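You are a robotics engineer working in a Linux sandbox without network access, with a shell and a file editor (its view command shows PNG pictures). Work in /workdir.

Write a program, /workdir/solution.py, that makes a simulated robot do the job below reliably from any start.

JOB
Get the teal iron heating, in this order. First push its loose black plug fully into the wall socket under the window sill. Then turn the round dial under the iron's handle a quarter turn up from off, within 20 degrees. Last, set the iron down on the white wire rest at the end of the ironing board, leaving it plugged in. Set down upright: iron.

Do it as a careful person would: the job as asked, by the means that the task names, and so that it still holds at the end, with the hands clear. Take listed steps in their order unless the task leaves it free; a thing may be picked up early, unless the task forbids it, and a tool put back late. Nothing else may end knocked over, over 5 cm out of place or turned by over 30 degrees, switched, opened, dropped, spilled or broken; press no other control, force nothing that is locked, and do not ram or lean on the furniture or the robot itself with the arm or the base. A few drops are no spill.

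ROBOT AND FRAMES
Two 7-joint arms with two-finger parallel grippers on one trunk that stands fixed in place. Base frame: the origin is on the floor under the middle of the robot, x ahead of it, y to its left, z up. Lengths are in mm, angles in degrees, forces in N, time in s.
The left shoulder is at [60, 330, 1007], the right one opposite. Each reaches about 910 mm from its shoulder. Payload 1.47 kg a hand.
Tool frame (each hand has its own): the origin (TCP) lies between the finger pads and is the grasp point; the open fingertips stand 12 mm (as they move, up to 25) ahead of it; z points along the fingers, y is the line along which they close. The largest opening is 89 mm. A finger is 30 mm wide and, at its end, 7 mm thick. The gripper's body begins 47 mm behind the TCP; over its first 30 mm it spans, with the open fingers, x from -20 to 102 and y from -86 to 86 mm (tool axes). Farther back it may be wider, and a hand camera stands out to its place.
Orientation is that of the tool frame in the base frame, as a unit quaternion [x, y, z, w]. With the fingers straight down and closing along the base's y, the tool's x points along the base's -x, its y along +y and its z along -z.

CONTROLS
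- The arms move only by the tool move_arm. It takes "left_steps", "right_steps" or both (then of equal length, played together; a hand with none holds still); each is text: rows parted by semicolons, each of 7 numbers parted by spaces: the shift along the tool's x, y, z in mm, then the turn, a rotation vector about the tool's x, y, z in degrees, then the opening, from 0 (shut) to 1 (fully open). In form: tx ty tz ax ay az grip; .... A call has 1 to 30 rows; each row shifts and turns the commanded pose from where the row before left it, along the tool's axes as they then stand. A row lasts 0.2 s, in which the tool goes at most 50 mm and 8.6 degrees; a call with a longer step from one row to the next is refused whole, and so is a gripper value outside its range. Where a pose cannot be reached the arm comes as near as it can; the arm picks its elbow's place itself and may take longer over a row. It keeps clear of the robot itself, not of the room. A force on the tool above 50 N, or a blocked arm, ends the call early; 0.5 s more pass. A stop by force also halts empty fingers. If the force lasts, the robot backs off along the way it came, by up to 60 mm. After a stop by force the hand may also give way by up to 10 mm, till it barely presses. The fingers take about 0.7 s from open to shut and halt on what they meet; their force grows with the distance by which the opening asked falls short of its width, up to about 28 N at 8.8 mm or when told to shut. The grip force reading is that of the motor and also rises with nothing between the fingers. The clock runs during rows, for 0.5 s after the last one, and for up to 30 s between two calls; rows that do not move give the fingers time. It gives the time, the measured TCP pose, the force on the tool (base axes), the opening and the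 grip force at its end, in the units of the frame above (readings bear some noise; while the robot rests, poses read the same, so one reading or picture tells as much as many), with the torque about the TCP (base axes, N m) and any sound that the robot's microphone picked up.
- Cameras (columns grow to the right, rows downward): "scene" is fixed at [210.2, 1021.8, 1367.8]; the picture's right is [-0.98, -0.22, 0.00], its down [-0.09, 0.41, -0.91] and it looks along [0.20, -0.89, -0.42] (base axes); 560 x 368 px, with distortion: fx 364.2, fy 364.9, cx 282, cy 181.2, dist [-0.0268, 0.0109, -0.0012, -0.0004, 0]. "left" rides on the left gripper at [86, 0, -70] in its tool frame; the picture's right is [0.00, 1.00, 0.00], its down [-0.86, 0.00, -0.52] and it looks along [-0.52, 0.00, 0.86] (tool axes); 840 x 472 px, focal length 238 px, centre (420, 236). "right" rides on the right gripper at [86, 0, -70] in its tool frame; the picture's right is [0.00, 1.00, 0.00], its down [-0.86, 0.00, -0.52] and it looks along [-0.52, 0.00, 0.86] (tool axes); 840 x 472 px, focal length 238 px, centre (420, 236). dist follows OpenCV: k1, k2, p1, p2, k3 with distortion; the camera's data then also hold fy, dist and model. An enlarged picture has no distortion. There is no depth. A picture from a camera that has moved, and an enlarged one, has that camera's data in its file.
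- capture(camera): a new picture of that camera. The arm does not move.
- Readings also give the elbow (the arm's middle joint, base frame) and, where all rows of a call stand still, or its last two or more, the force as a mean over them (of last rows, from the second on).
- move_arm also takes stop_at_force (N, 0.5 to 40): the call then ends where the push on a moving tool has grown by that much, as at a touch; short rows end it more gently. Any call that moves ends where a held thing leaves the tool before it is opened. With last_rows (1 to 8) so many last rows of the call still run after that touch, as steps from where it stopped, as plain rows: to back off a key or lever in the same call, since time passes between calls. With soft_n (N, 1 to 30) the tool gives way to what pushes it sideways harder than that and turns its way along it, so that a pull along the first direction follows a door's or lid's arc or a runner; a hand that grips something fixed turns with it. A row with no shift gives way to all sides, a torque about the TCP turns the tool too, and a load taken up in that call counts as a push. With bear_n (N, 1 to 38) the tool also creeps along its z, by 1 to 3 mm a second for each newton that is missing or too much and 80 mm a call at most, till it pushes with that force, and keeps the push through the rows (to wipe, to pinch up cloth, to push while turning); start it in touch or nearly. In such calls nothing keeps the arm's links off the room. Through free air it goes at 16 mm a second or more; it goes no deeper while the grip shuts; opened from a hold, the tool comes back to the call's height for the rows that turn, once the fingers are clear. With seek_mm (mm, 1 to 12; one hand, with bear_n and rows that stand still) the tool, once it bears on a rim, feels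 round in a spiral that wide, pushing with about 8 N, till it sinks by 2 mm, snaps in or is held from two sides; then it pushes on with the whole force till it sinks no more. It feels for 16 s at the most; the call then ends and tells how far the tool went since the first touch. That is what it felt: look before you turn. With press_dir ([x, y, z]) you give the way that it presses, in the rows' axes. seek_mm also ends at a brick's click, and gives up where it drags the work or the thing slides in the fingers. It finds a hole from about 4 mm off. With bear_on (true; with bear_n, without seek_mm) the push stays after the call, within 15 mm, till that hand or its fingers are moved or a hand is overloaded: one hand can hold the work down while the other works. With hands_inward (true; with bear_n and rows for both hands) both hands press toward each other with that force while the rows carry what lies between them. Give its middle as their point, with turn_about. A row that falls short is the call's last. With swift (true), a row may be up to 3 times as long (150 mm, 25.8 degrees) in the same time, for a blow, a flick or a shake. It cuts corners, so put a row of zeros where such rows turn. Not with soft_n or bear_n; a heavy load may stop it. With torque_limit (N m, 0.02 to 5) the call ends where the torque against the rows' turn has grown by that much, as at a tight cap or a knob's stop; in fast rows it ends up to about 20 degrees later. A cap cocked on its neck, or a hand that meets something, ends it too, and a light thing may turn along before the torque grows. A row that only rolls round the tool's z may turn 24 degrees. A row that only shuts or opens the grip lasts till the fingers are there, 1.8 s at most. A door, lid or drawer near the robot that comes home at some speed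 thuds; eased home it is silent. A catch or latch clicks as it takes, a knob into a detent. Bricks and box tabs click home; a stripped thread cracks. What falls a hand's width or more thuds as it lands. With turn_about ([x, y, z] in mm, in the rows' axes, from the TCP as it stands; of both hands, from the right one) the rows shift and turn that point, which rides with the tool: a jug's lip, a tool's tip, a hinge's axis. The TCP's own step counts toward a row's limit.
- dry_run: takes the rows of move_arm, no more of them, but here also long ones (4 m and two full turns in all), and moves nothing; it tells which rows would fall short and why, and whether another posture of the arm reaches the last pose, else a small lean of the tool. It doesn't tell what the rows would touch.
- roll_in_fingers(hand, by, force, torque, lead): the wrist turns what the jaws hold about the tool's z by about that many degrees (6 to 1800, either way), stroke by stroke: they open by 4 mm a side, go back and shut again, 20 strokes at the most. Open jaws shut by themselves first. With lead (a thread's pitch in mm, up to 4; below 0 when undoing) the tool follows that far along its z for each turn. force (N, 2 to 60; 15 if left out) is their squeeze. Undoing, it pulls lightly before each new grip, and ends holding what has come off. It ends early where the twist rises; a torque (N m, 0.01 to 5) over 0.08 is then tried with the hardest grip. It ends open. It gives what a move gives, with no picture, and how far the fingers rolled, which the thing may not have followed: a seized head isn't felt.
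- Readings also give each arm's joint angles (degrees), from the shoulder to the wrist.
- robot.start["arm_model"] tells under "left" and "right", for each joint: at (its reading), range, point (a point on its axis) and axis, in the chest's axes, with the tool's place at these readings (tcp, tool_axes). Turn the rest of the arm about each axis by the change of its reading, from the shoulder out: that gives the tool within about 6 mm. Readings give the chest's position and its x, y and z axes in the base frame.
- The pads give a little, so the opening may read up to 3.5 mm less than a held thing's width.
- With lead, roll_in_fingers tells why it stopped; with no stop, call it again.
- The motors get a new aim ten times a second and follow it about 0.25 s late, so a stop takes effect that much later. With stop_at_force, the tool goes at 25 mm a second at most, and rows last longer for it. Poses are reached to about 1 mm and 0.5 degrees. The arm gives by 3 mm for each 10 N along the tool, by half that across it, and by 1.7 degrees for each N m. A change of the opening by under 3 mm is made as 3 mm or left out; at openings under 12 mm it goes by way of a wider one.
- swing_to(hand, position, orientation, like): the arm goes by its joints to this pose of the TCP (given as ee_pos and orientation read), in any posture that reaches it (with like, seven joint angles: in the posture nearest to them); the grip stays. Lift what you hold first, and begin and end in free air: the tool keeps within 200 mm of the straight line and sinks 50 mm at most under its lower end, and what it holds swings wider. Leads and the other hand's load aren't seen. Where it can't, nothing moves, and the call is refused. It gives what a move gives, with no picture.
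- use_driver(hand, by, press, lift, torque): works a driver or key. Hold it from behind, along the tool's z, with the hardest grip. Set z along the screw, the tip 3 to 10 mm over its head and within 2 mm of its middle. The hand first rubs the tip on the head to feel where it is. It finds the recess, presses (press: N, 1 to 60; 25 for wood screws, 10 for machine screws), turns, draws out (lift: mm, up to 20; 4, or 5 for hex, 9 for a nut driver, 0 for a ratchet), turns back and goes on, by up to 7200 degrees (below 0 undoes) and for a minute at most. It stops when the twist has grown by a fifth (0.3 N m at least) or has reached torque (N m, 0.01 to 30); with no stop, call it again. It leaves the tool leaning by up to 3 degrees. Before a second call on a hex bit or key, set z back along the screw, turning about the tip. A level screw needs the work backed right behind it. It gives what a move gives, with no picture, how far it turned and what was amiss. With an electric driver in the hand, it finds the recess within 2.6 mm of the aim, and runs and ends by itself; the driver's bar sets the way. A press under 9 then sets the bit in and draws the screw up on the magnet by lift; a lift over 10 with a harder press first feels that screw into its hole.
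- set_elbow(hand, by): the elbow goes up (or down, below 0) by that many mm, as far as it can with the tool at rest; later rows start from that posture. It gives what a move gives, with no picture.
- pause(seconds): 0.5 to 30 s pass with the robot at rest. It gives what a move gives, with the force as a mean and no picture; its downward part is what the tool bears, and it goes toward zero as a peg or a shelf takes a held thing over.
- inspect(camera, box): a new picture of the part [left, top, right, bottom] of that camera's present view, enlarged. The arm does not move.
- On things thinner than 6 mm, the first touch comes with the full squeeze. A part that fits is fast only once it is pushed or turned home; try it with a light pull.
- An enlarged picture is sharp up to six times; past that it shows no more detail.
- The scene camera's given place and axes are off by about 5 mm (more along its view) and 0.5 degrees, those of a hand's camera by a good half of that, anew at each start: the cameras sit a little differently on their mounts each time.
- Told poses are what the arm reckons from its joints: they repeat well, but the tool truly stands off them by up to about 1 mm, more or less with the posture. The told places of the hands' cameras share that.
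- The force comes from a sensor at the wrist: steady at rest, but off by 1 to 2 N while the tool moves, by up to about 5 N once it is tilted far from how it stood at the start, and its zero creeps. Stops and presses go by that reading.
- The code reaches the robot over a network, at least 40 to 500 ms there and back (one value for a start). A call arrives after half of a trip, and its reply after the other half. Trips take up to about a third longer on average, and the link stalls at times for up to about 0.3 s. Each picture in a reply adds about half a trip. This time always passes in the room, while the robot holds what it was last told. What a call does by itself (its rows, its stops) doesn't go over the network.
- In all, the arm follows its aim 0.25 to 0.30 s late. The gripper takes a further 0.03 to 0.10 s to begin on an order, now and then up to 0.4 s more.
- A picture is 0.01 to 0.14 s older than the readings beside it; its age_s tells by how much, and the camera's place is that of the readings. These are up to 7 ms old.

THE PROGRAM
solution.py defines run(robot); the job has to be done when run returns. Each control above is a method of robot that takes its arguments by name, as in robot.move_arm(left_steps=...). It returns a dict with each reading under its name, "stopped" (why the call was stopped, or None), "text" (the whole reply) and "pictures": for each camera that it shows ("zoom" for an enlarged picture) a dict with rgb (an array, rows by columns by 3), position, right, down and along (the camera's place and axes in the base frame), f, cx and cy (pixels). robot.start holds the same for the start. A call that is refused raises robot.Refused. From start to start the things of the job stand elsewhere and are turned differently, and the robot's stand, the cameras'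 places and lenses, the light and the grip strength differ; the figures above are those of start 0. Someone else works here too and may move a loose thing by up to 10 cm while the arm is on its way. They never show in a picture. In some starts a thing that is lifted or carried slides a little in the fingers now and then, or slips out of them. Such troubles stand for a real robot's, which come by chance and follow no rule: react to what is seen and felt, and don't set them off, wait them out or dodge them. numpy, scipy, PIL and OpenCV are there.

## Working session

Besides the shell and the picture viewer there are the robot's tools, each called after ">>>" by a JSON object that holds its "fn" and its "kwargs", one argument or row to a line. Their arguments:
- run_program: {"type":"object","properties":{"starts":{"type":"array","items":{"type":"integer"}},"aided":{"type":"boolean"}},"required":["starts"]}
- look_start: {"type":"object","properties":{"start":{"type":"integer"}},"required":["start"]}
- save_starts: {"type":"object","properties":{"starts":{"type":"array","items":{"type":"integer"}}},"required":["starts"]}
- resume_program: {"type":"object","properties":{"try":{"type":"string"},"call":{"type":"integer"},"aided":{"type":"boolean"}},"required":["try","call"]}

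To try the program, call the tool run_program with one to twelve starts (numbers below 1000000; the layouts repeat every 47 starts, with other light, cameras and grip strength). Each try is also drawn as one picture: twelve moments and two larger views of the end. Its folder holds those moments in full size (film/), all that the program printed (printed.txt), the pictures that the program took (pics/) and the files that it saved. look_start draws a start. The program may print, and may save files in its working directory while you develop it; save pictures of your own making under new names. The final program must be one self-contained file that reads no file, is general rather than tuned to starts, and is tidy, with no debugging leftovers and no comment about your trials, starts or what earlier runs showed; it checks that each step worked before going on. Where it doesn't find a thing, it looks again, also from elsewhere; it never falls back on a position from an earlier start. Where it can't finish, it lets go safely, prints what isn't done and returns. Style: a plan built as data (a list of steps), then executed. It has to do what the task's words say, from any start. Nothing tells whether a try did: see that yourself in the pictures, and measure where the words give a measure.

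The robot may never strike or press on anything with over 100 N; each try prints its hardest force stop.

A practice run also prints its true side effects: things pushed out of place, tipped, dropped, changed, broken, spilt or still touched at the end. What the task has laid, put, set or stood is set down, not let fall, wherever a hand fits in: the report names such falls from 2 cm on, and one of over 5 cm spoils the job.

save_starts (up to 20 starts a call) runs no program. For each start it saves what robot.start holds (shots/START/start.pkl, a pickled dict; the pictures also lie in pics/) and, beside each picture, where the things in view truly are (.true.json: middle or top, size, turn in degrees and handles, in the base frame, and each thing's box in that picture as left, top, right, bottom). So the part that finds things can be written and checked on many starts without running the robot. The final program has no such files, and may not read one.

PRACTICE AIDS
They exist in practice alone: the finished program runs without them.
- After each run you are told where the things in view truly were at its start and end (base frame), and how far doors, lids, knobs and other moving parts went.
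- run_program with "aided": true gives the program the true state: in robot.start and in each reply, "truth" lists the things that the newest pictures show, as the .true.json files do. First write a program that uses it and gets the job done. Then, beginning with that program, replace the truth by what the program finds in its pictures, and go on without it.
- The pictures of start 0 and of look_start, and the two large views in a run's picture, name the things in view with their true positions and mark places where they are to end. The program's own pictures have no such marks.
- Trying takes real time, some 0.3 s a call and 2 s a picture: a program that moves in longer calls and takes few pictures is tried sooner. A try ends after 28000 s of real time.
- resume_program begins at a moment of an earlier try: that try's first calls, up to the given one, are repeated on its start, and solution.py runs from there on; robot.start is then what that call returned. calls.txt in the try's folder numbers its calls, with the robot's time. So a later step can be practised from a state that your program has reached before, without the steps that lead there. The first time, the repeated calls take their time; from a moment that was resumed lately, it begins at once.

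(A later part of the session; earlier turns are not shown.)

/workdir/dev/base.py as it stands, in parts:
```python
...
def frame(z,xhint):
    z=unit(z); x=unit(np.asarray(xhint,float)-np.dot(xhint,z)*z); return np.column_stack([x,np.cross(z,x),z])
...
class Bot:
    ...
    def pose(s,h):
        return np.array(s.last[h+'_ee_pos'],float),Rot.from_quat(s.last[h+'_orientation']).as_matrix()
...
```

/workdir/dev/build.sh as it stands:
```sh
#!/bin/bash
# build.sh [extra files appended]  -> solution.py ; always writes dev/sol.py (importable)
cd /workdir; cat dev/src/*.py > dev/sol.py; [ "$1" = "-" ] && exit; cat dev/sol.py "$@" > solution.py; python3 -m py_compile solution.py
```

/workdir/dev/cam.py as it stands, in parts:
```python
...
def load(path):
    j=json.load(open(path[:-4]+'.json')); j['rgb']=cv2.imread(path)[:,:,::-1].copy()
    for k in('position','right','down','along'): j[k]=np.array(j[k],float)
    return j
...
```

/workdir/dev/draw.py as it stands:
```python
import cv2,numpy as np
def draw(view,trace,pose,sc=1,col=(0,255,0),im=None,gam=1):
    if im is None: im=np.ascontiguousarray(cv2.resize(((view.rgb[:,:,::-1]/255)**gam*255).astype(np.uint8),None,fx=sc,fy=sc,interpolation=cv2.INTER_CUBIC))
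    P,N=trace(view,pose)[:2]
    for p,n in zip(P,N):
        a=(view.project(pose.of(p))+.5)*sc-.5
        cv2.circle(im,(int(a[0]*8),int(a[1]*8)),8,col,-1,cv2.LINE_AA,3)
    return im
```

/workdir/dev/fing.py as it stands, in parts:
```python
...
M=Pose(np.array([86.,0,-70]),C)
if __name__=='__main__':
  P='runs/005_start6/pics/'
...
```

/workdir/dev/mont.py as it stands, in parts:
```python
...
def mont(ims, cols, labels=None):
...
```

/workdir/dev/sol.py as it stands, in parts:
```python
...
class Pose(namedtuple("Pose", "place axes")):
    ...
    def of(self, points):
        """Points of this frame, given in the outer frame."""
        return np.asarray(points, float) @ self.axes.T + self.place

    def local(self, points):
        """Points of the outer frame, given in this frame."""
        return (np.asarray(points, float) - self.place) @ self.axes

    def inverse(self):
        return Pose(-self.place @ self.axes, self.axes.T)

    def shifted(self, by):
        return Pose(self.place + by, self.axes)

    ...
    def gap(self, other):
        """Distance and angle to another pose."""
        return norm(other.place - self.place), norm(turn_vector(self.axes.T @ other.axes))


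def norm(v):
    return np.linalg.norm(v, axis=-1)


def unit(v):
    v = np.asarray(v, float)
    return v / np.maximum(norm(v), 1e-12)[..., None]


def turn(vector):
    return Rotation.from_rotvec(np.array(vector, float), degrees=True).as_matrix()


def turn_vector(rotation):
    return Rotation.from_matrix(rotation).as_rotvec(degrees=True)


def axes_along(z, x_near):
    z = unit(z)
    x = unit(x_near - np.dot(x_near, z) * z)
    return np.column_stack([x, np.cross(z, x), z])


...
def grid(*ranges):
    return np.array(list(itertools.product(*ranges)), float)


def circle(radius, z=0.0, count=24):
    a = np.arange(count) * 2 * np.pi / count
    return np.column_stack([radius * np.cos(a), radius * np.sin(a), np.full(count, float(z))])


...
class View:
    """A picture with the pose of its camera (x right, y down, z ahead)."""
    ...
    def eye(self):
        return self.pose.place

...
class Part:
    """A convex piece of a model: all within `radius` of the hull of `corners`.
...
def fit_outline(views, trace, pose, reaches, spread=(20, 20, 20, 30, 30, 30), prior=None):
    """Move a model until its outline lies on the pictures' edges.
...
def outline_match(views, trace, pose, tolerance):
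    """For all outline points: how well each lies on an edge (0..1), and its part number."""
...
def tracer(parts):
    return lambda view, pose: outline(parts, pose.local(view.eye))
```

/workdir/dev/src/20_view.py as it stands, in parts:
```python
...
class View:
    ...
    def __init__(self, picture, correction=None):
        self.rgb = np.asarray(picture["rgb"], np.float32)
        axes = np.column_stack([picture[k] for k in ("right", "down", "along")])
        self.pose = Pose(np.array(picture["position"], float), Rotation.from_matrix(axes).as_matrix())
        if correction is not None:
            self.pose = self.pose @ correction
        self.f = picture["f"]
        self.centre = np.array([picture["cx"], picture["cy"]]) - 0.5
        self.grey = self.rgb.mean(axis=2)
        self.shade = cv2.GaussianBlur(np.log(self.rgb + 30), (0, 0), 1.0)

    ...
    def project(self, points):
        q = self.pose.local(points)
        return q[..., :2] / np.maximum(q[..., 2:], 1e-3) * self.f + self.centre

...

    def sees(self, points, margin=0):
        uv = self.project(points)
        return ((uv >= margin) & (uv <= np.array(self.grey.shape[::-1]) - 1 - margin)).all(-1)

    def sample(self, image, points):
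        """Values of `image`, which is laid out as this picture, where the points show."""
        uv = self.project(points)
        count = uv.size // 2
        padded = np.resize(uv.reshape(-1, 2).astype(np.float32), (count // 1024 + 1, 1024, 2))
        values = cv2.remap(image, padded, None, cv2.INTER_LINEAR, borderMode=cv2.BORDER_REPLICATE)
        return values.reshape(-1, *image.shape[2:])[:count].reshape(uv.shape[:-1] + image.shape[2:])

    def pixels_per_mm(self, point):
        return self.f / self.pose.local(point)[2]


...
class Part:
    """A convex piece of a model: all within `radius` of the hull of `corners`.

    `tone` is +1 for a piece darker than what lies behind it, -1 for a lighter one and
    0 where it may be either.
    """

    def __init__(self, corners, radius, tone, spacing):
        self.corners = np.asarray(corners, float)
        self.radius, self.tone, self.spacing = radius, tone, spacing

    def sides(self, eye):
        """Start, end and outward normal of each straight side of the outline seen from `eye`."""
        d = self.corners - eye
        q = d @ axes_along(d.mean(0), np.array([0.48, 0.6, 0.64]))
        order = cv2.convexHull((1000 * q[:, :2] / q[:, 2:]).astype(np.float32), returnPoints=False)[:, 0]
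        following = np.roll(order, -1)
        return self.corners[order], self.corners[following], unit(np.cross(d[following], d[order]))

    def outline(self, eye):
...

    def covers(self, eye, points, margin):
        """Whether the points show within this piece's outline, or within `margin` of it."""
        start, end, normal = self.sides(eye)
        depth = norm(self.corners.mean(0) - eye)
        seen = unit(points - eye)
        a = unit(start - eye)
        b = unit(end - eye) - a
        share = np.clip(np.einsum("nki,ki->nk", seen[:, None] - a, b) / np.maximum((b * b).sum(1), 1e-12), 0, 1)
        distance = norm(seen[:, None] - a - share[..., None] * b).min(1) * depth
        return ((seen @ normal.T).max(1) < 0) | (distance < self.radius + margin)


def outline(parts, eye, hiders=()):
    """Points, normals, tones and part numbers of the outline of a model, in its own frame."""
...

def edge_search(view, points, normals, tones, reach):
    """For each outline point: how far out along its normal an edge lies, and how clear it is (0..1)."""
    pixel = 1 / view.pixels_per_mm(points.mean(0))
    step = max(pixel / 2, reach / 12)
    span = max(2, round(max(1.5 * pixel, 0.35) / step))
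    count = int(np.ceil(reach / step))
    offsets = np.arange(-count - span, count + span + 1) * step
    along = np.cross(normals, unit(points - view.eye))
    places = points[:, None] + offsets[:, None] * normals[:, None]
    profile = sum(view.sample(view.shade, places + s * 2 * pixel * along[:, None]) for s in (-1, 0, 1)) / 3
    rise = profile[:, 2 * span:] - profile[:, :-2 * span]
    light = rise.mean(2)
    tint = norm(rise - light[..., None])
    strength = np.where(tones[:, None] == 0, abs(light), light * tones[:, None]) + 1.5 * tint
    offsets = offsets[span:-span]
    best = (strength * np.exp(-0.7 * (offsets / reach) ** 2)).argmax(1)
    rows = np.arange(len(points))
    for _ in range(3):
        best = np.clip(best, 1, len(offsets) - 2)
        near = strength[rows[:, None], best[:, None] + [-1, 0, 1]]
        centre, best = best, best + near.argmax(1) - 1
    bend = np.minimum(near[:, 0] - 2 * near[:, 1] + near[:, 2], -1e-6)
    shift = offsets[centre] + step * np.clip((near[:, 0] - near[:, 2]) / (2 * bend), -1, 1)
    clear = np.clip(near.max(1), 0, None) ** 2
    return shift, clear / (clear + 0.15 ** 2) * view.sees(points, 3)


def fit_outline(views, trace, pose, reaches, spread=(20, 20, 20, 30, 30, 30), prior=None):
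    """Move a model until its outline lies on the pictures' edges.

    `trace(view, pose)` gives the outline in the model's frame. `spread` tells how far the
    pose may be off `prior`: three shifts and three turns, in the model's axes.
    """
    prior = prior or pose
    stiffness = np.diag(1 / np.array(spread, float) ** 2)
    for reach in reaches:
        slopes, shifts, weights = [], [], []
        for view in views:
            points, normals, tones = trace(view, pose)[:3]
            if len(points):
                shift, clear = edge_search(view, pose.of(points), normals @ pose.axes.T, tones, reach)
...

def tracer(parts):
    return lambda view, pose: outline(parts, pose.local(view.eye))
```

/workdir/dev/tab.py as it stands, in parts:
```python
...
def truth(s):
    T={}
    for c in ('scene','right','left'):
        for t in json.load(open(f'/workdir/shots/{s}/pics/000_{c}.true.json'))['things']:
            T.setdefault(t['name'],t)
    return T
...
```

View /workdir/dev/v/a.png

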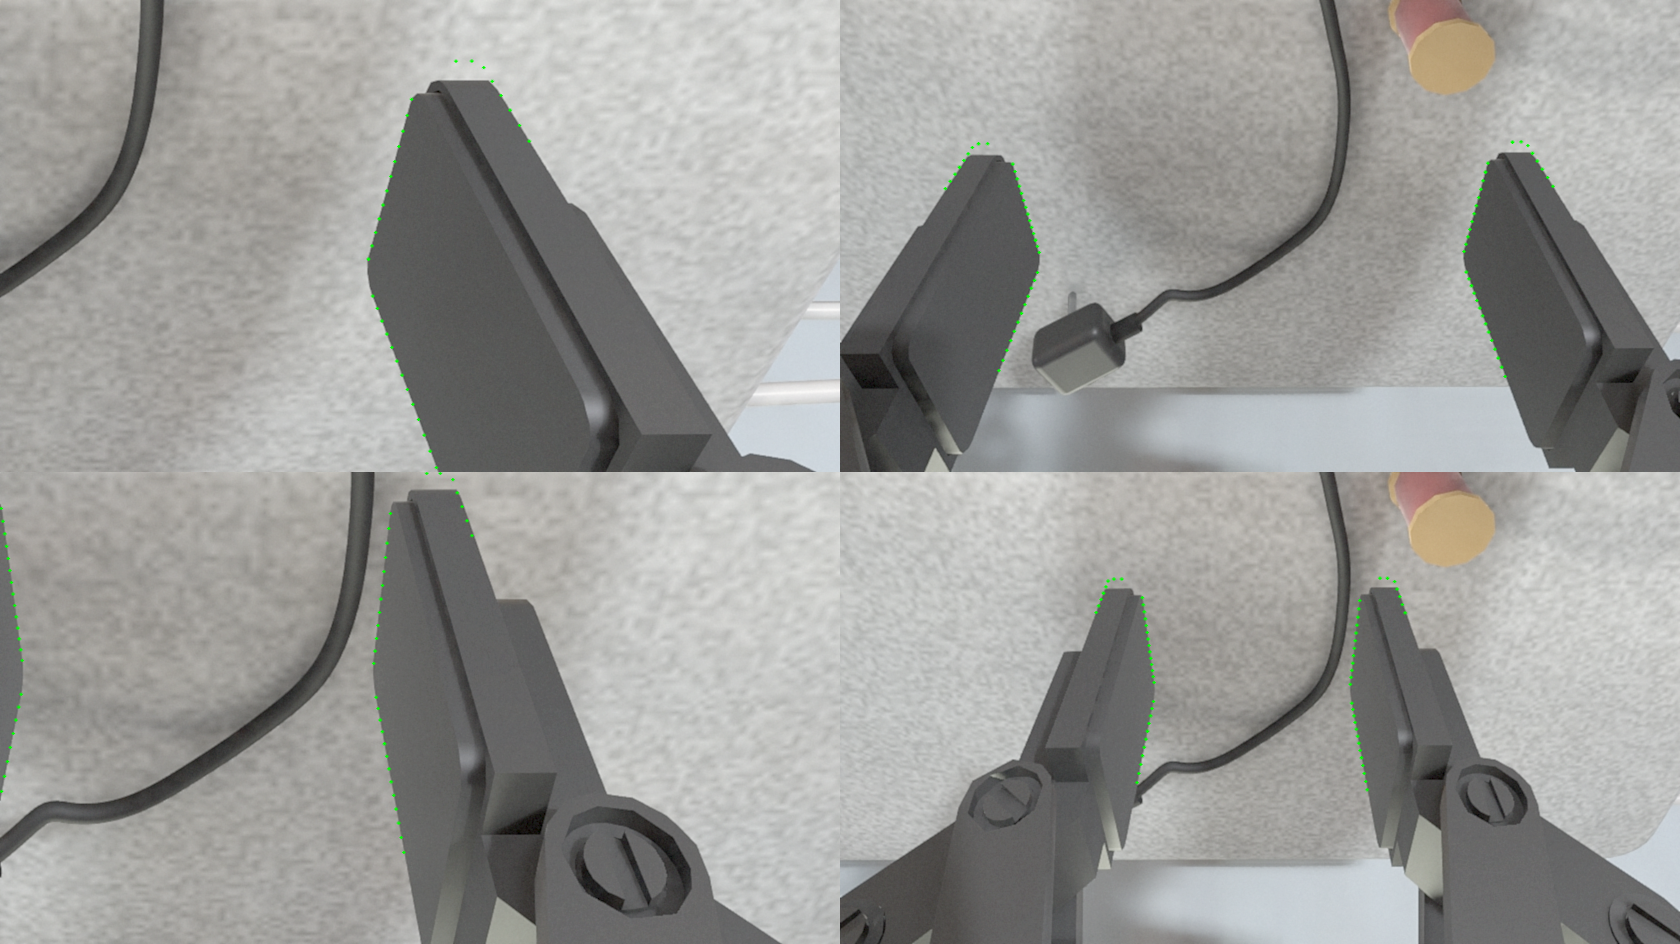

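```bash
cd /workdir; cat > dev/src/30_gripper.py <<'E'
# ---------------------------------------------------------------- the gripper

FULL_OPENING = 88.9
CAMERA = Pose(np.array([86.0, 0, -70]), axes_along([-0.517, 0, 0.856], Y))


def fingertip(opening):
    """How far the fingertips stand ahead of the TCP."""
    return np.sqrt(55 ** 2 - (opening / 2 - 9) ** 2) - 29.7


def finger_edges(opening):
    """Tracer for the edges of the fingers that the hand's own camera sees against the room."""
    tip, y = fingertip(opening), opening / 2
    lines = np.array([[[-11, y, tip - 1.2], [11, y, tip - 1.2]],
                      [[-15, y, tip - 26], [-15, y, tip - 5]],
                      [[16, y + 6.5, tip - 13], [16, y + 6.5, tip - 4]],
                      [[TX, y + 2.8, tip - 1.5], [TX, y + 5.8, tip - 1.5]]])
    outward = np.array([[0, -1, 1], [-1, -1, 0], [1, 1, 0], [1, 0, 1]])
    share = np.linspace(0, 1, 10)[:, None, None]
    points = (lines[:, 0] + share * (lines[:, 1] - lines[:, 0])).reshape(-1, 3)
    points, along, outward = (np.vstack([v, v * [1, -1, 1]]) for v in (
        points, np.tile(lines[:, 1] - lines[:, 0], (10, 1)), np.tile(outward, (10, 1))))

    def trace(view, pose):
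        normals = unit(np.cross(along, points - pose.local(view.eye)))
        normals *= np.sign((normals * outward).sum(1))[:, None]
        return points, normals, np.ones(len(points)), np.zeros(len(points))
    return trace


def camera_correction(view, opening):
    """How the camera truly sits on its hand, judged by where it shows the fingers; and how sure."""
    told = view.pose @ CAMERA.inverse()
    trace = finger_edges(opening)
    fits = [fit_outline([view], trace, told.shifted(told.axes @ nudge), (5, 3, 2, 1.2, 1, 1),
                        (3, 3, 3, 0.3, 0.3, 0.3), told) for nudge in (0 * X, 3 * X, -3 * X, 3 * Y, -3 * Y)]
    marks = [outline_match([view], trace, fit, 0.6)[0].mean() for fit in fits]
    return CAMERA.inverse() @ fits[np.argmax(marks)].inverse() @ view.pose, max(marks)


TX = 14.8
E
dev/build.sh -; cat > dev/x.py <<'E'
import sys,pickle; sys.path.insert(0,'dev')
import sol
from sol import *; from mont import mont; from draw import draw
from cam import load
P='runs/005_start6/pics/'
v=View(load(P+'005_zoom.png'));v2=View(load(P+'009_zoom.png'))
for tx in (14.3,14.5,14.7,14.9,15.1,15.3):
    sol.TX=tx; c,m=camera_correction(v,88.8); c2,m2=camera_correction(v2,44.4); print(tx,np.round(c.place,2),round(m,3),np.round(c2.place,2),round(m2,3))
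sol.TX=14.7; A=[]
for s in range(20):
    S=pickle.load(open(f'shots/{s}/start.pkl','rb'))
    for h in('left','right'):
        v=View(S['pictures'][h]); c,m=camera_correction(v,88.7); A.append([*c.place,*turn_vector(c.axes),m])
        if s==6 and h=='left': print(np.round(A[-1],2))
A=np.array(A); print(A.mean(0).round(2),A.std(0).round(2),np.median(A,0).round(2),A[:,6].min())
E
time python3 dev/x.py
```

```text
14.3 [1.9  1.26 1.11] 0.946 [1.87 1.37 1.16] 0.876
14.5 [1.9  1.15 1.18] 0.958 [1.86 1.23 1.28] 0.875
14.7 [1.9  1.04 1.25] 0.963 [1.87 1.12 1.37] 0.873
14.9 [1.89 0.93 1.32] 0.96 [1.87 0.99 1.49] 0.868
15.1 [1.9  0.82 1.39] 0.949 [1.87 0.85 1.61] 0.858
15.3 [1.89 0.71 1.48] 0.931 [1.87 0.7  1.76] 0.846
[1.89 0.99 1.6  0.03 0.05 0.15 0.88]
[ 0.19  0.33  0.89  0.01 -0.   -0.    0.9 ] [1.92 1.9  3.35 0.01 0.04 0.14 0.03] [ 0.47  0.58  1.26  0.02 -0.   -0.01  0.91] 0.8340941134291544
real	0m2.130s
user	0m2.171s
sys	0m0.131s
```

```bash
cd /workdir; sed -i 's/\[TX,/[14.7,/g; /^TX = /d' dev/src/30_gripper.py; dev/build.sh -; cat > dev/x.py <<'E'
import sys,pickle; sys.path.insert(0,'dev')
from sol import *; from mont import mont; from draw import draw
from scipy.optimize import minimize
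def parts(h=(18,20,12),r=4.,bz=0.):
    a=np.array(h)-r
    return [Part(grid([-a[0],a[0]],[-a[1],a[1]],[-a[2],a[2]]),r,1,2.),Part([[0,-18,bz],[0,-33,bz]],5,1,2.)]+[Part([[s*9.5,0,-12],[s*9.5,0,-29]],2.2,0,2.) for s in(-1,1)]
D=[]
for s,R in [(3,turn(7*Z)@turn(25*X)),(5,turn(174*Z)@turn(26*X)),(0,turn(109*Z)@turn(83*X)),(11,turn(11*Z)@turn(28*X)),(6,turn(-159*Z)@turn(16*X))]:
    V=pickle.load(open(f'runs/004_start{s}/views.pkl','rb'))
    S=pickle.load(open(f'shots/{s}/start.pkl','rb')); cor=camera_correction(View(S['pictures']['left']),88.7)[0]
    vs=[View(V[k]['pic'],cor) for k in(0,1,3)]
    t=V[0]['truth']['iron plug']; c=np.array(t['centre'])+R@[0,0,9.5]
    D.append([s,vs,Pose(c,R),Pose(c,R)])
def cost(x,show=False):
    tr=tracer(parts(x[:3],x[3])[:1]); tot=0
    for d in D:
        p=fit_outline(d[1],tr,d[2],[6,5,4,3,2,2,1.5] if show else [2,1.5,1.5]); m=outline_match(d[1],tr,p,.6)[0].mean(); tot+=m
        if show: d[2]=p; print(d[0],np.round(p.place-d[3].place,1),np.round(p.gap(d[3]),1),round(m,2))
    return -tot
x=np.array([17.5,19.5,11.5,4.])
for k in range(2):
    cost(x,True)
    x=minimize(cost,x,method='Nelder-Mead',options=dict(initial_simplex=np.vstack([x,x+np.eye(4)*.7]),maxfev=70)).x; print(x)
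cost(x,True)
ims=[]
for d in D[:4]: ims+=[draw(v,tracer(parts(x[:3],x[3])),d[2],1,gam=.6)[40:432,204:636] for v in d[1]]
cv2.imwrite('dev/v/a.png',mont(ims,4))
E
time python3 dev/x.py
```

```text
3 [-0.2  0.3 -1.7] [1.8 3.8] 0.7
5 [ 0.7  0.1 -2.7] [2.8 3.7] 0.68
0 [ 0.7  0.  -1.6] [1.7 1. ] 0.46
11 [-0.1  0.2 -1.5] [1.5 2. ] 0.74
6 [-1.7 -0.9 -0.4] [2.  3.1] 0.61
[17.4728707  19.38184791 11.47424559  4.67893139]
3 [-0.4  0.4 -1.3] [1.4 2. ] 0.79
5 [ 0.8  0.1 -2.6] [2.7 2.5] 0.77
0 [ 0.4 -0.1 -1.3] [1.4 0.7] 0.49
11 [-0.2  0.3 -1.5] [1.5 1.1] 0.78
6 [-1.6 -1.  -0.2] [1.9 2.2] 0.73
[17.4820115  19.39139408 11.61395403  4.96237494]
3 [-0.4  0.4 -1.3] [1.4 2.2] 0.8
5 [ 0.8  0.1 -2.5] [2.7 2.6] 0.78
0 [ 0.5 -0.1 -1.3] [1.4 0.6] 0.5
11 [-0.2  0.3 -1.5] [1.5 1.1] 0.78
6 [-1.6 -1.  -0.1] [1.9 1.9] 0.73
real	0m8.121s
user	0m8.004s
sys	0m0.264s
```

```bash
cd /workdir; python3 - <<'E'
s=open('dev/src/20_view.py').read()
a=s.index('def edge_search'); b=s.index('def tracer')
new='''def edge_search(view, points, normals, tones, reach):
    """For each outline point: how far out along its normal an edge lies, and how clear it is (0..1)."""
    pixel = 1 / view.pixels_per_mm(points.mean(0))
    step = max(pixel / 2, reach / 12)
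    span = max(2, round(max(1.5 * pixel, 0.35) / step))
    count = int(np.ceil(reach / step))
    offsets = np.arange(-count - span, count + span + 1) * step
    along = 2 * pixel * np.cross(normals, unit(points - view.eye))[:, None]
    places = points[:, None] + offsets[:, None] * normals[:, None]
    profile = view.sample(view.smooth, np.array([places - along, places, places + along])).mean(0) + 30

    def edge_strength(levels):
        rise = levels[:, 2 * span:] - levels[:, :-2 * span]
        light = rise.mean(2)
        tint = norm(rise - light[..., None])
        return np.where(tones[:, None] == 0, abs(light), light * tones[:, None]) + 1.5 * tint

    contrast, slope = edge_strength(np.log(profile)), edge_strength(profile)
    offsets = offsets[span:-span]
    rows = np.arange(len(points))
    best = (contrast * np.exp(-0.7 * (offsets / reach) ** 2)).argmax(1)
    for _ in range(4):
        centre = np.clip(best, 1, len(offsets) - 2)
        near = slope[rows[:, None], centre[:, None] + [-1, 0, 1]]
        best = centre + near.argmax(1) - 1
    bend = np.minimum(near[:, 0] - 2 * near[:, 1] + near[:, 2], -1e-6)
    shift = offsets[centre] + step * np.clip((near[:, 0] - near[:, 2]) / (2 * bend), -1, 1)
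    clear = np.clip(contrast[rows, centre], 0, None) ** 2
    return shift, clear / (clear + 0.13 ** 2) * view.sees(points, 3)


Fit = namedtuple("Fit", "pose marks parts")


def fit_outline(views, trace, pose, reaches, spread=(20, 20, 20, 30, 30, 30), prior=None, play=0.01):
    """Move a model until its outline lies on the pictures' edges.

    `trace(view, pose)` gives the outline in the model's frame. `spread` tells how far the
    pose may be off `prior` (three shifts and three turns, in the model's axes), and `play`
    how far each camera may stand off its told place. The marks tell for each outline point
    how well it ends on an edge (0..1).
    """
    prior = prior or pose
    stiffness = 1 / np.r_[spread, np.full(3 * len(views), play)] ** 2
    slack = np.zeros((len(views), 3))
    for reach in reaches:
        found = []
        for k, view in enumerate(views):
            seen = pose.shifted(pose.axes @ slack[k])
            points, normals, tones, parts = trace(view, seen)
            if len(points):
                slopes = np.hstack([normals, np.radians(np.cross(points, normals)),
                                    np.kron(np.eye(len(views))[k], normals)])
                found.append((slopes, parts, *edge_search(view, seen.of(points), normals @ pose.axes.T, tones, reach)))
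        if not found:
            return Fit(pose, np.zeros(1), np.zeros(1))
        slopes, parts, shifts, clear = map(np.concatenate, zip(*found))
        back = pose.inverse() @ prior
        pull = stiffness * np.r_[back.place, turn_vector(back.axes), -slack.ravel()]
        move, scale = np.zeros(len(stiffness)), reach / 3
        for _ in range(4):
            weighted = slopes.T * clear / (1 + ((shifts - slopes @ move) / scale) ** 2) / max(scale, 0.7) ** 2
            move = np.linalg.solve(weighted @ slopes + np.diag(stiffness), weighted @ shifts + pull)
        pose = pose @ Pose(move[:3], turn(move[3:6]))
        slack += move[6:].reshape(-1, 3)
    return Fit(pose, clear * np.exp(-((shifts - slopes @ move) / (reach / 2)) ** 2), parts)


'''
s=s[:a]+new+s[b:]
s=s.replace("self.shade = cv2.GaussianBlur(np.log(self.rgb + 30), (0, 0), 1.0)","self.smooth = cv2.GaussianBlur(self.rgb, (0, 0), 0.9)")
open('dev/src/20_view.py','w').write(s)
s=open('dev/src/30_gripper.py').read()
a=s.index('    marks = [outline_match')
s=s[:a]+'''    best = max(fits, key=lambda fit: fit.marks.mean())
    return CAMERA.inverse() @ best.pose.inverse() @ view.pose, best.marks.mean()


'''
open('dev/src/30_gripper.py','w').write(s)
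s=open('dev/x.py').read()
s=s.replace("p=fit_outline(d[1],tr,d[2],[6,5,4,3,2,2,1.5] if show else [2,1.5,1.5]); m=outline_match(d[1],tr,p,.6)[0].mean(); tot+=m","F=fit_outline(d[1],tr,d[2],[6,5,4,3,2,2,1.5,1] if show else [3,2,1.5,1],play=.5); p=F.pose; m=F.marks.mean(); tot+=m")
open('dev/x.py','w').write(s)
E
dev/build.sh -; python3 dev/x.py | tail -7; python3 - <<'E'
import sys,pickle; sys.path.insert(0,'/workdir/dev')
from sol import *
from cam import load
P='/workdir/runs/005_start6/pics/'
for n,w in(('005',88.8),('009',44.4)):
    c,m=camera_correction(View(load(P+n+'_zoom.png')),w); print(c.place,m)
A=[]
for s in range(20):
    S=pickle.load(open(f'/workdir/shots/{s}/start.pkl','rb'))
    for h in('left','right'):
        v=View(S['pictures'][h]); c,m=camera_correction(v,88.7); A.append([*c.place,*turn_vector(c.axes),m])
        if s==6 and h=='left': print(np.round(A[-1],2))
A=np.array(A); print(A.mean(0).round(2),A.std(0).round(2),np.median(A,0).round(2),A[:,6].min())
E
```

```text
6 [-1.6 -0.8 -0.2] [1.8 1.2] 0.85
[17.60518555 19.55188448 11.58859802  5.09601963]
3 [-0.5  0.4 -1.1] [1.3 1.1] 0.89
5 [ 0.9  0.1 -2.7] [2.9 1.5] 0.84
0 [ 0.5 -0.1 -1.1] [1.2 0.6] 0.56
11 [-0.2  0.2 -1.2] [1.2 0.5] 0.87
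6 [-1.5 -0.8 -0.3] [1.8 1.2] 0.85
[1.88993324 1.05110109 1.22235774] 0.9673300601691004
[1.87133972 1.1619305  1.31952122] 0.8861225665138681
[1.89 1.03 1.53 0.02 0.06 0.17 0.91]
[ 0.19  0.36  0.85  0.01 -0.    0.    0.93] [1.92 1.9  3.35 0.01 0.04 0.14 0.02] [ 0.47  0.61  1.24  0.01 -0.   -0.01  0.93] 0.8820941634293817
```

View /workdir/dev/v/a.png

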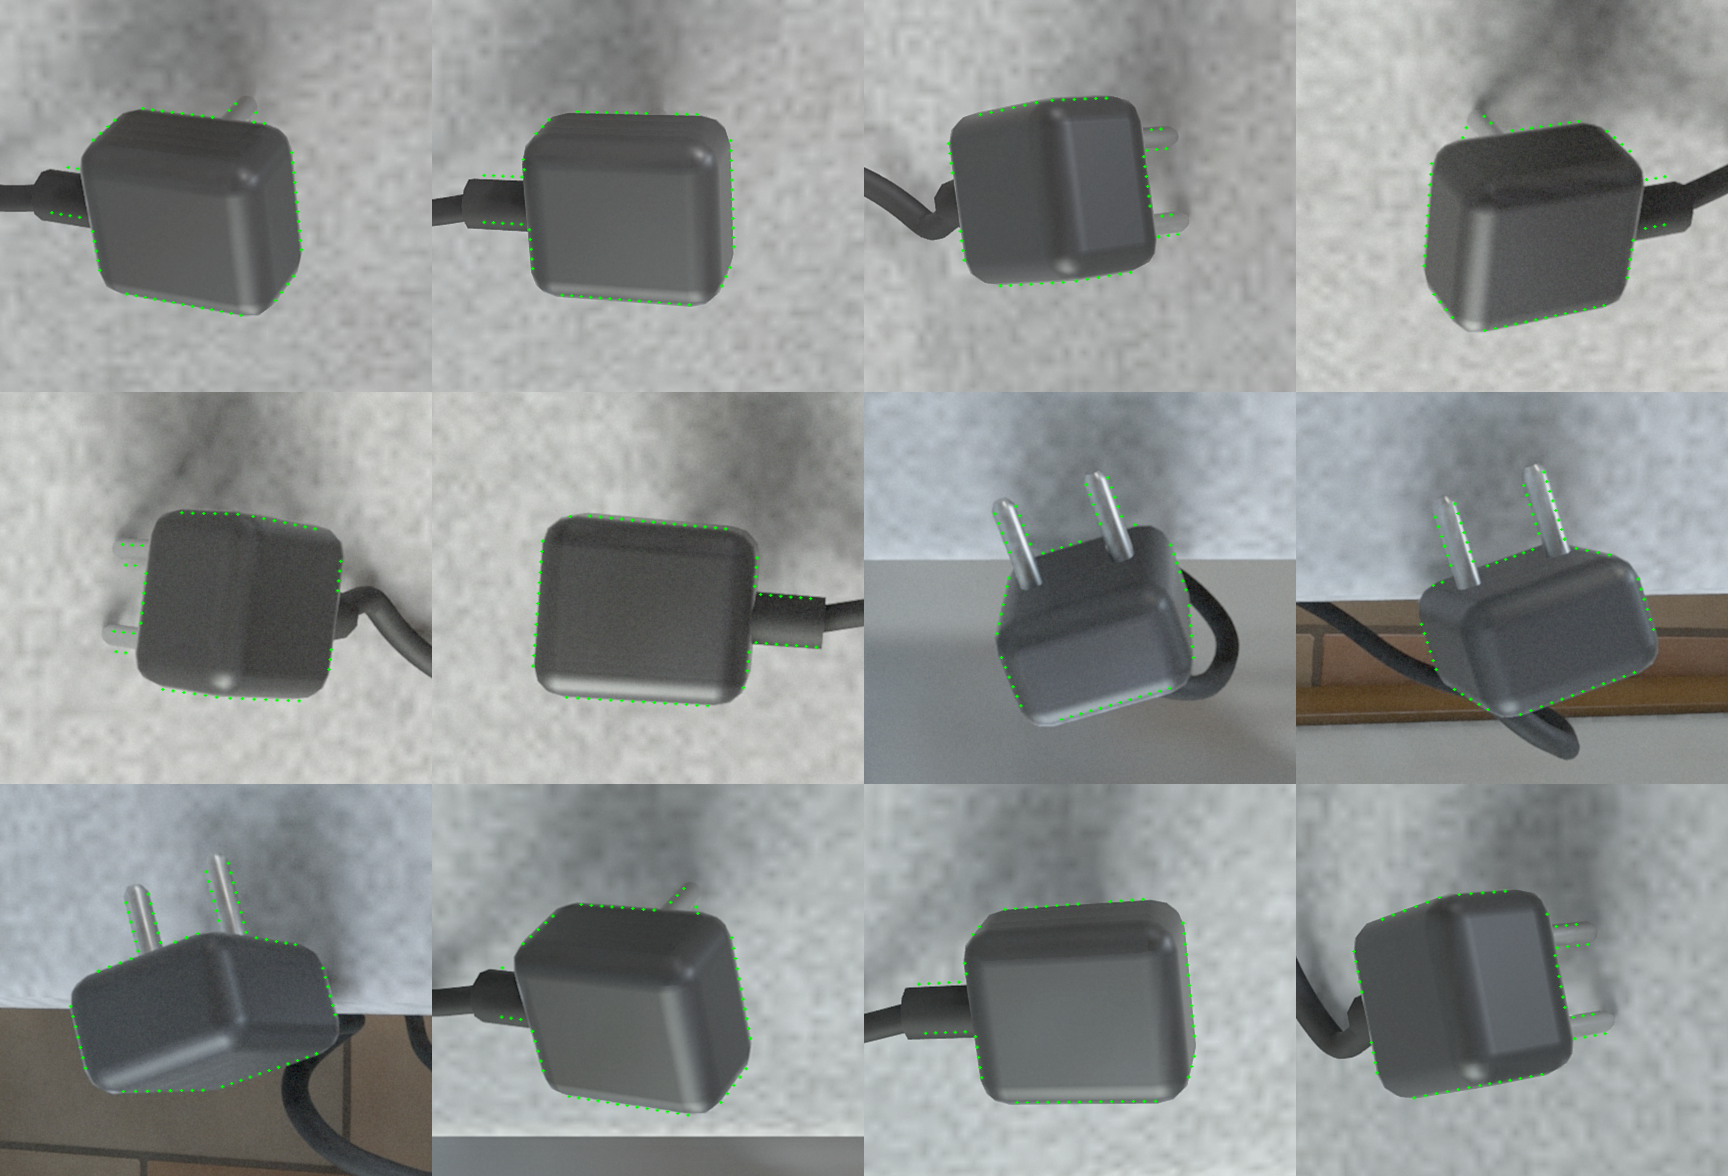

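```bash
cd /workdir
cat > dev/x.py <<'E'
import sys,pickle; sys.path.insert(0,'dev')
from sol import *; from mont import mont; from draw import draw
from cam import load
def ortho(v,org,e1,e2,r1,r2,res,st):
    a=np.arange(*r1,res);b=np.arange(*r2,res)
    P=org+a[None,:,None]*e1+b[:,None,None]*e2
    im=np.ascontiguousarray((v.sample(v.rgb,P)*v.sees(P)[...,None]).astype(np.uint8)[:,:,::-1])
    for x in range(int(np.ceil(r1[0]/st)*st),r1[1],st):
        u=int((x-r1[0])/res); cv2.line(im,(u,0),(u,8),(0,255,255)); cv2.putText(im,str(x),(u-10,20),0,.35,(0,255,255))
        for y in range(int(np.ceil(r2[0]/st)*st),r2[1],st): cv2.circle(im,(u,int((y-r2[0])/res)),1,(0,0,255),-1)
    for y in range(int(np.ceil(r2[0]/st)*st),r2[1],st):
        u=int((y-r2[0])/res); cv2.putText(im,str(y),(2,u+4),0,.35,(0,255,255))
    return im
if __name__=='__main__':
  S=pickle.load(open(f'shots/10/start.pkl','rb')); cor={h:camera_correction(View(S['pictures'][h]),88.7)[0] for h in('left','right')}
  B=np.array([400,-80,879.])
  P='runs/003_start10/pics/'
  a=ortho(View(S['pictures']['right'],cor['right']),B,Y,X,(-680,680),(-230,230),1,50)
  b=ortho(View(load(P+'002_left.png'),cor['left']),B-[0,0,22],Y,X,(400,700),(-230,230),1,50)
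  I=Pose(np.array([463,-242,879.]),turn(96*Z))
  c=ortho(View(load(P+'016_zoom.png'),cor['right']),I.of([0,0,10]),I.axes[:,0],I.axes[:,1],(-165,165),(-80,80),.4,20)
  d=ortho(View(load(P+'010_zoom.png'),cor['right']),I.of([0,0,0]),I.axes[:,0],Z,(-165,165),(10,170),.4,20)
  M=np.zeros((860,1660,3),np.uint8); M[:460,:1360]=a; M[:460,1360:]=b; M[460:,:825]=c; M[460:,830:1655]=d
  cv2.imwrite('dev/v/a.png',M)
E
python3 dev/x.py; cp dev/x.py dev/ortho.py
```

```text
(no output)
```

View /workdir/dev/v/a.png

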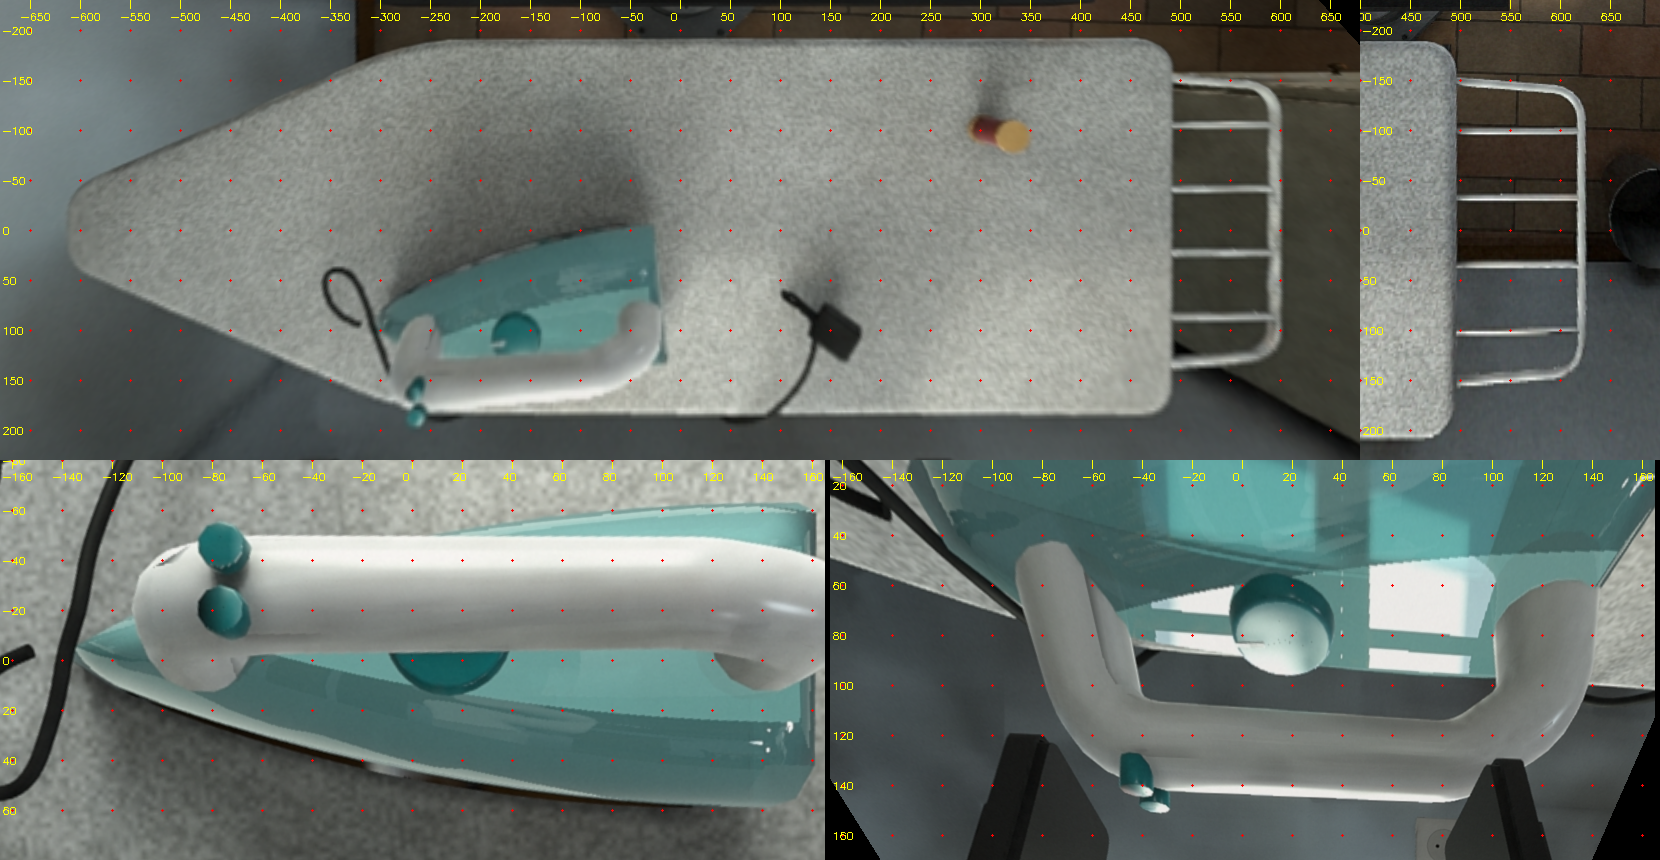

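```bash
cd /workdir; python3 - <<'E'
s=open('dev/src/20_view.py').read()
s=s.replace('''    0 where it may be either.
    """

    def __init__(self, corners, radius, tone, spacing):
        self.corners = np.asarray(corners, float)
        self.radius, self.tone, self.spacing = radius, tone, spacing
''','''    0 where it may be either. Pieces of the same or a higher `layer` hide its outline.
    """

    def __init__(self, corners, radius, tone=0, spacing=2.0, layer=0):
        self.corners = np.asarray(corners, float)
        self.radius, self.tone, self.spacing, self.layer = radius, tone, spacing, layer
''')
a=s.index('    def covers'); b=s.index('def edge_search')
s=s[:a]+'''    def covers(self, eye, points, margin=0.7):
        """Whether the points show within this piece's outline, or within `margin` of it."""
        start, end, normal = self.sides(eye)
        seen, first = unit(points - eye), unit(start - eye)
        side, off = unit(end - eye) - first, seen[:, None] - first
        share = np.clip((off * side).sum(2) / np.maximum((side * side).sum(1), 1e-12), 0, 1)
        distance = norm(off - share[..., None] * side) * norm(start + share[..., None] * (end - start) - eye)
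        return ((seen @ normal.T).max(1) < 0) | (distance.min(1) < self.radius + margin)


def tracer(parts, hiders=None):
    """A function that gives points, normals, tones and part numbers of a model's outline.

    `hiders(view)` lists parts, in the base frame, that stand in front of the model.
    """
    def trace(view, pose):
        eye, pieces = pose.local(view.eye), []
        for number, part in enumerate(parts):
            points, normals = part.outline(eye)
            keep = np.ones(len(points), bool)
            for other in parts:
                if other is not part and other.layer >= part.layer:
                    keep &= ~other.covers(eye, points)
            pieces.append((points[keep], normals[keep], np.full(keep.sum(), part.tone), np.full(keep.sum(), number)))
        columns = [np.concatenate(column) for column in zip(*pieces)]
        keep = view.shows(pose.of(columns[0]))
        return [column[keep] for column in columns]
    return trace


'''+s[b:s.index('def tracer')]
s=s.replace('''def tracer(parts, hiders=None):
    """A function that gives points, normals, tones and part numbers of a model's outline.

    `hiders(view)` lists parts, in the base frame, that stand in front of the model.
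    """
''','''def tracer(parts):
    """A function that gives points, normals, tones and part numbers of a model's outline."""
''')
s=s.replace('''    def sees(self, points, margin=0):
        uv = self.project(points)
        return ((uv >= margin) & (uv <= np.array(self.grey.shape[::-1]) - 1 - margin)).all(-1)
''','''    def shows(self, points):
        """Whether the points lie within the picture, and not behind the camera's own hand."""
        return self.sample(self.open, points) > 0.99

    def hide(self, corners):
        """Mark what lies behind a convex thing as hidden."""
        hull = cv2.convexHull(np.clip(self.project(corners), -1e4, 1e4).round().astype(np.int32))
        cv2.fillConvexPoly(self.open, hull, 0.0)
''')
s=s.replace("self.smooth = cv2.GaussianBlur(self.rgb, (0, 0), 0.9)","self.smooth = cv2.GaussianBlur(self.rgb, (0, 0), 0.9)\n        self.open = np.pad(np.ones(np.array(self.grey.shape) - 6, np.float32), 3)")
s=s.replace(" * view.sees(points, 3)","")
s=s.replace("        uv = self.project(points)\n        count","        uv = np.clip(self.project(points), -1e4, 1e4)\n        count")
open('dev/src/20_view.py','w').write(s)
s=open('dev/src/30_gripper.py').read()
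s+='''def hand_view(picture, correction, opening):
    """A hand camera's picture, with the camera's true place and the hand itself masked."""
    view = View(picture, correction)
    tool = view.pose @ (CAMERA @ correction).inverse()
    tip, y = fingertip(opening), opening / 2
    for side in (-1, 1):
        view.hide(tool.of(grid([-17, 17], [y - 1, y + 8], [tip - 45, tip + 1]) * [1, side, 1]))
        view.hide(tool.of(grid([-10, 10], [y, y + 13], [tip - 45, tip - 8]) * [1, side, 1]))
        view.hide(tool.of(np.vstack([grid([-20, 20], [y + 2, y + 38], [tip - 62, tip - 38]),
                                     grid([-20, 20], [10, 65], [-75])]) * [1, side, 1]))
    view.hide(tool.of(grid([-24, 24], [-60, 60], [-90, -46])))
    return view


'''
open('dev/src/30_gripper.py','w').write(s)
E
sed -i 's/v.sees(P)/v.shows(P)/' dev/ortho.py; dev/build.sh -
cat > dev/ironfit.py <<'E'
import sys,pickle; sys.path.insert(0,'dev')
from sol import *; from mont import mont; from draw import draw; from cam import load; from tab import truth
XS=[-140,-110,-70,-20,40,100,140]
x0=np.array([2,16,31,45,54,57,55, -122,52,-60,68,15,73,135,74, 10,19,28, 18, -72,70,-63,112,-45,123,80,130,112,116,122,76, 15,15,16, 20.5,74,84,15.],float)
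def parts(x,sp=5):
    base=[[X_,s*w,z] for X_,w in zip(XS,x[:7]) for s in(-1,1) for z in(1,x[18])]
    top=[[x[7+2*k],s*w,x[8+2*k]] for k,w in enumerate([2,*x[15:18]]) for s in(-1,1)]
    H=[[x[19+2*k],0,x[20+2*k]] for k in range(6)]
    r=[x[31],x[31],x[32],x[33],x[33]]
    return [Part(base+top,1,0,sp,0),Part(np.vstack([circle(x[34]-2,x[35]+2),circle(x[34]-2,x[36]-2)])+[x[37],0,0],2,0,sp/2,1)]+[Part(H[k:k+2],r[k],0,sp,2) for k in range(5)]
G=[]
def cors(s):
    S=pickle.load(open(f'shots/{s}/start.pkl','rb')); return S,{h:camera_correction(View(S['pictures'][h]),88.7)[0] for h in('left','right')}
def ipose(s):
    t=truth(s)['iron']; return Pose(np.array([*t['centre'][:2],879.]),turn(t['yaw']*Z))
if __name__=='__main__':
  S,c=cors(10); P='runs/003_start10/pics/'
  G.append([[hand_view(load(P+n+'_zoom.png'),c[h],88.8) for n,h in(('006','right'),('010','right'),('013','right'),('016','right'),('022','left'),('005','right'),('009','right'),('012','right'),('021','left'))],ipose(10)])
  for s in (0,1,3,5,6,7,9,12,13,14,19):
    S,c=cors(s); G.append([[hand_view(S['pictures'][h],c[h],88.8) for h in c],ipose(s)])
  x=x0.copy(); poses=[g[1] for g in G]
  for it,reach in enumerate([8,6,6,4,4,3,3,2,2,2]):
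    tr=tracer(parts(x)); A=np.eye(len(x))/8**2; b=(x0-x)/8**2; ms=[]
    P0=parts(x); Pd=[parts(x+np.eye(len(x))[j]*.01) for j in range(len(x))]
    for gi,(vs,p0) in enumerate(G):
        if it>2: poses[gi]=fit_outline(vs,tr,poses[gi],[reach,reach],(.3,.3,.3,.01,.01,.2),p0,.3).pose
        p=poses[gi]
        for v in vs:
            pts,N,tn,num=tr(v,p)
            if not len(pts): continue
            sh,cl=edge_search(v,p.of(pts),N@p.axes.T,tn,reach); J=np.zeros((len(pts),len(x))); ms.append((cl*np.exp(-(sh/1)**2)).mean())
            for k,pa in enumerate(P0):
                m=num==k
                if not m.any(): continue
                d=np.einsum('ni,ki->nk',N[m],pa.corners); two=np.argsort(-d,1)[:,:2]; a,bb=pa.corners[two[:,0]],pa.corners[two[:,1]]
                t=np.clip(((pts[m]-a)*(bb-a)).sum(1)/((bb-a)**2).sum(1),0,1)[:,None]
                for j in range(len(x)):
                    dc=(Pd[j][k].corners-pa.corners)*100
                    J[m,j]=((dc[two[:,0]]*(1-t)+dc[two[:,1]]*t)*N[m]).sum(1)+(Pd[j][k].radius-pa.radius)*100
            w=cl/(1+(sh/(reach/3))**2)*(1 if gi==0 else .15)*.1; A+=J.T*w@J; b+=J.T*w@sh
    x=x+np.linalg.solve(A,b); print(it,np.mean(ms[:9]),np.mean(ms[9:]))
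  print(np.round(x,1).tolist()); np.save('dev/iron.npy',x)
  tr=tracer(parts(x,3))
  cv2.imwrite('dev/v/a.png',mont([draw(G[0][0][k],tr,poses[0],1,(0,0,255)) for k in(0,1,2,3,4,6)],2))
E
python3 dev/ironfit.py
```

```text
0 0.307711023234301 0.18152280533947282
1 0.4677254970789926 0.24684170798758906
2 0.4888583853668816 0.26729791438605416
3 0.5280490831231178 0.3419554145373887
4 0.5402623266183665 0.3378306715590591
5 0.5446220942765504 0.3392918143802028
6 0.5493767779210991 0.3294888433714187
7 0.573471250664409 0.34329906633307106
8 0.5812824926872975 0.3480159216858596
9 0.5849205661718094 0.34957113651669247
[0.0, 13.7, 27.5, 42.9, 49.0, 53.8, 55.3, -120.4, 48.3, -60.4, 69.9, 14.5, 74.8, 136.6, 68.9, 12.7, 21.9, 42.4, 23.9, -68.5, 69.1, -57.8, 108.9, -41.8, 123.1, 79.5, 131.9, 114.6, 114.9, 121.7, 75.9, 17.9, 15.2, 15.8, 20.7, 73.6, 81.6, 15.1]
```

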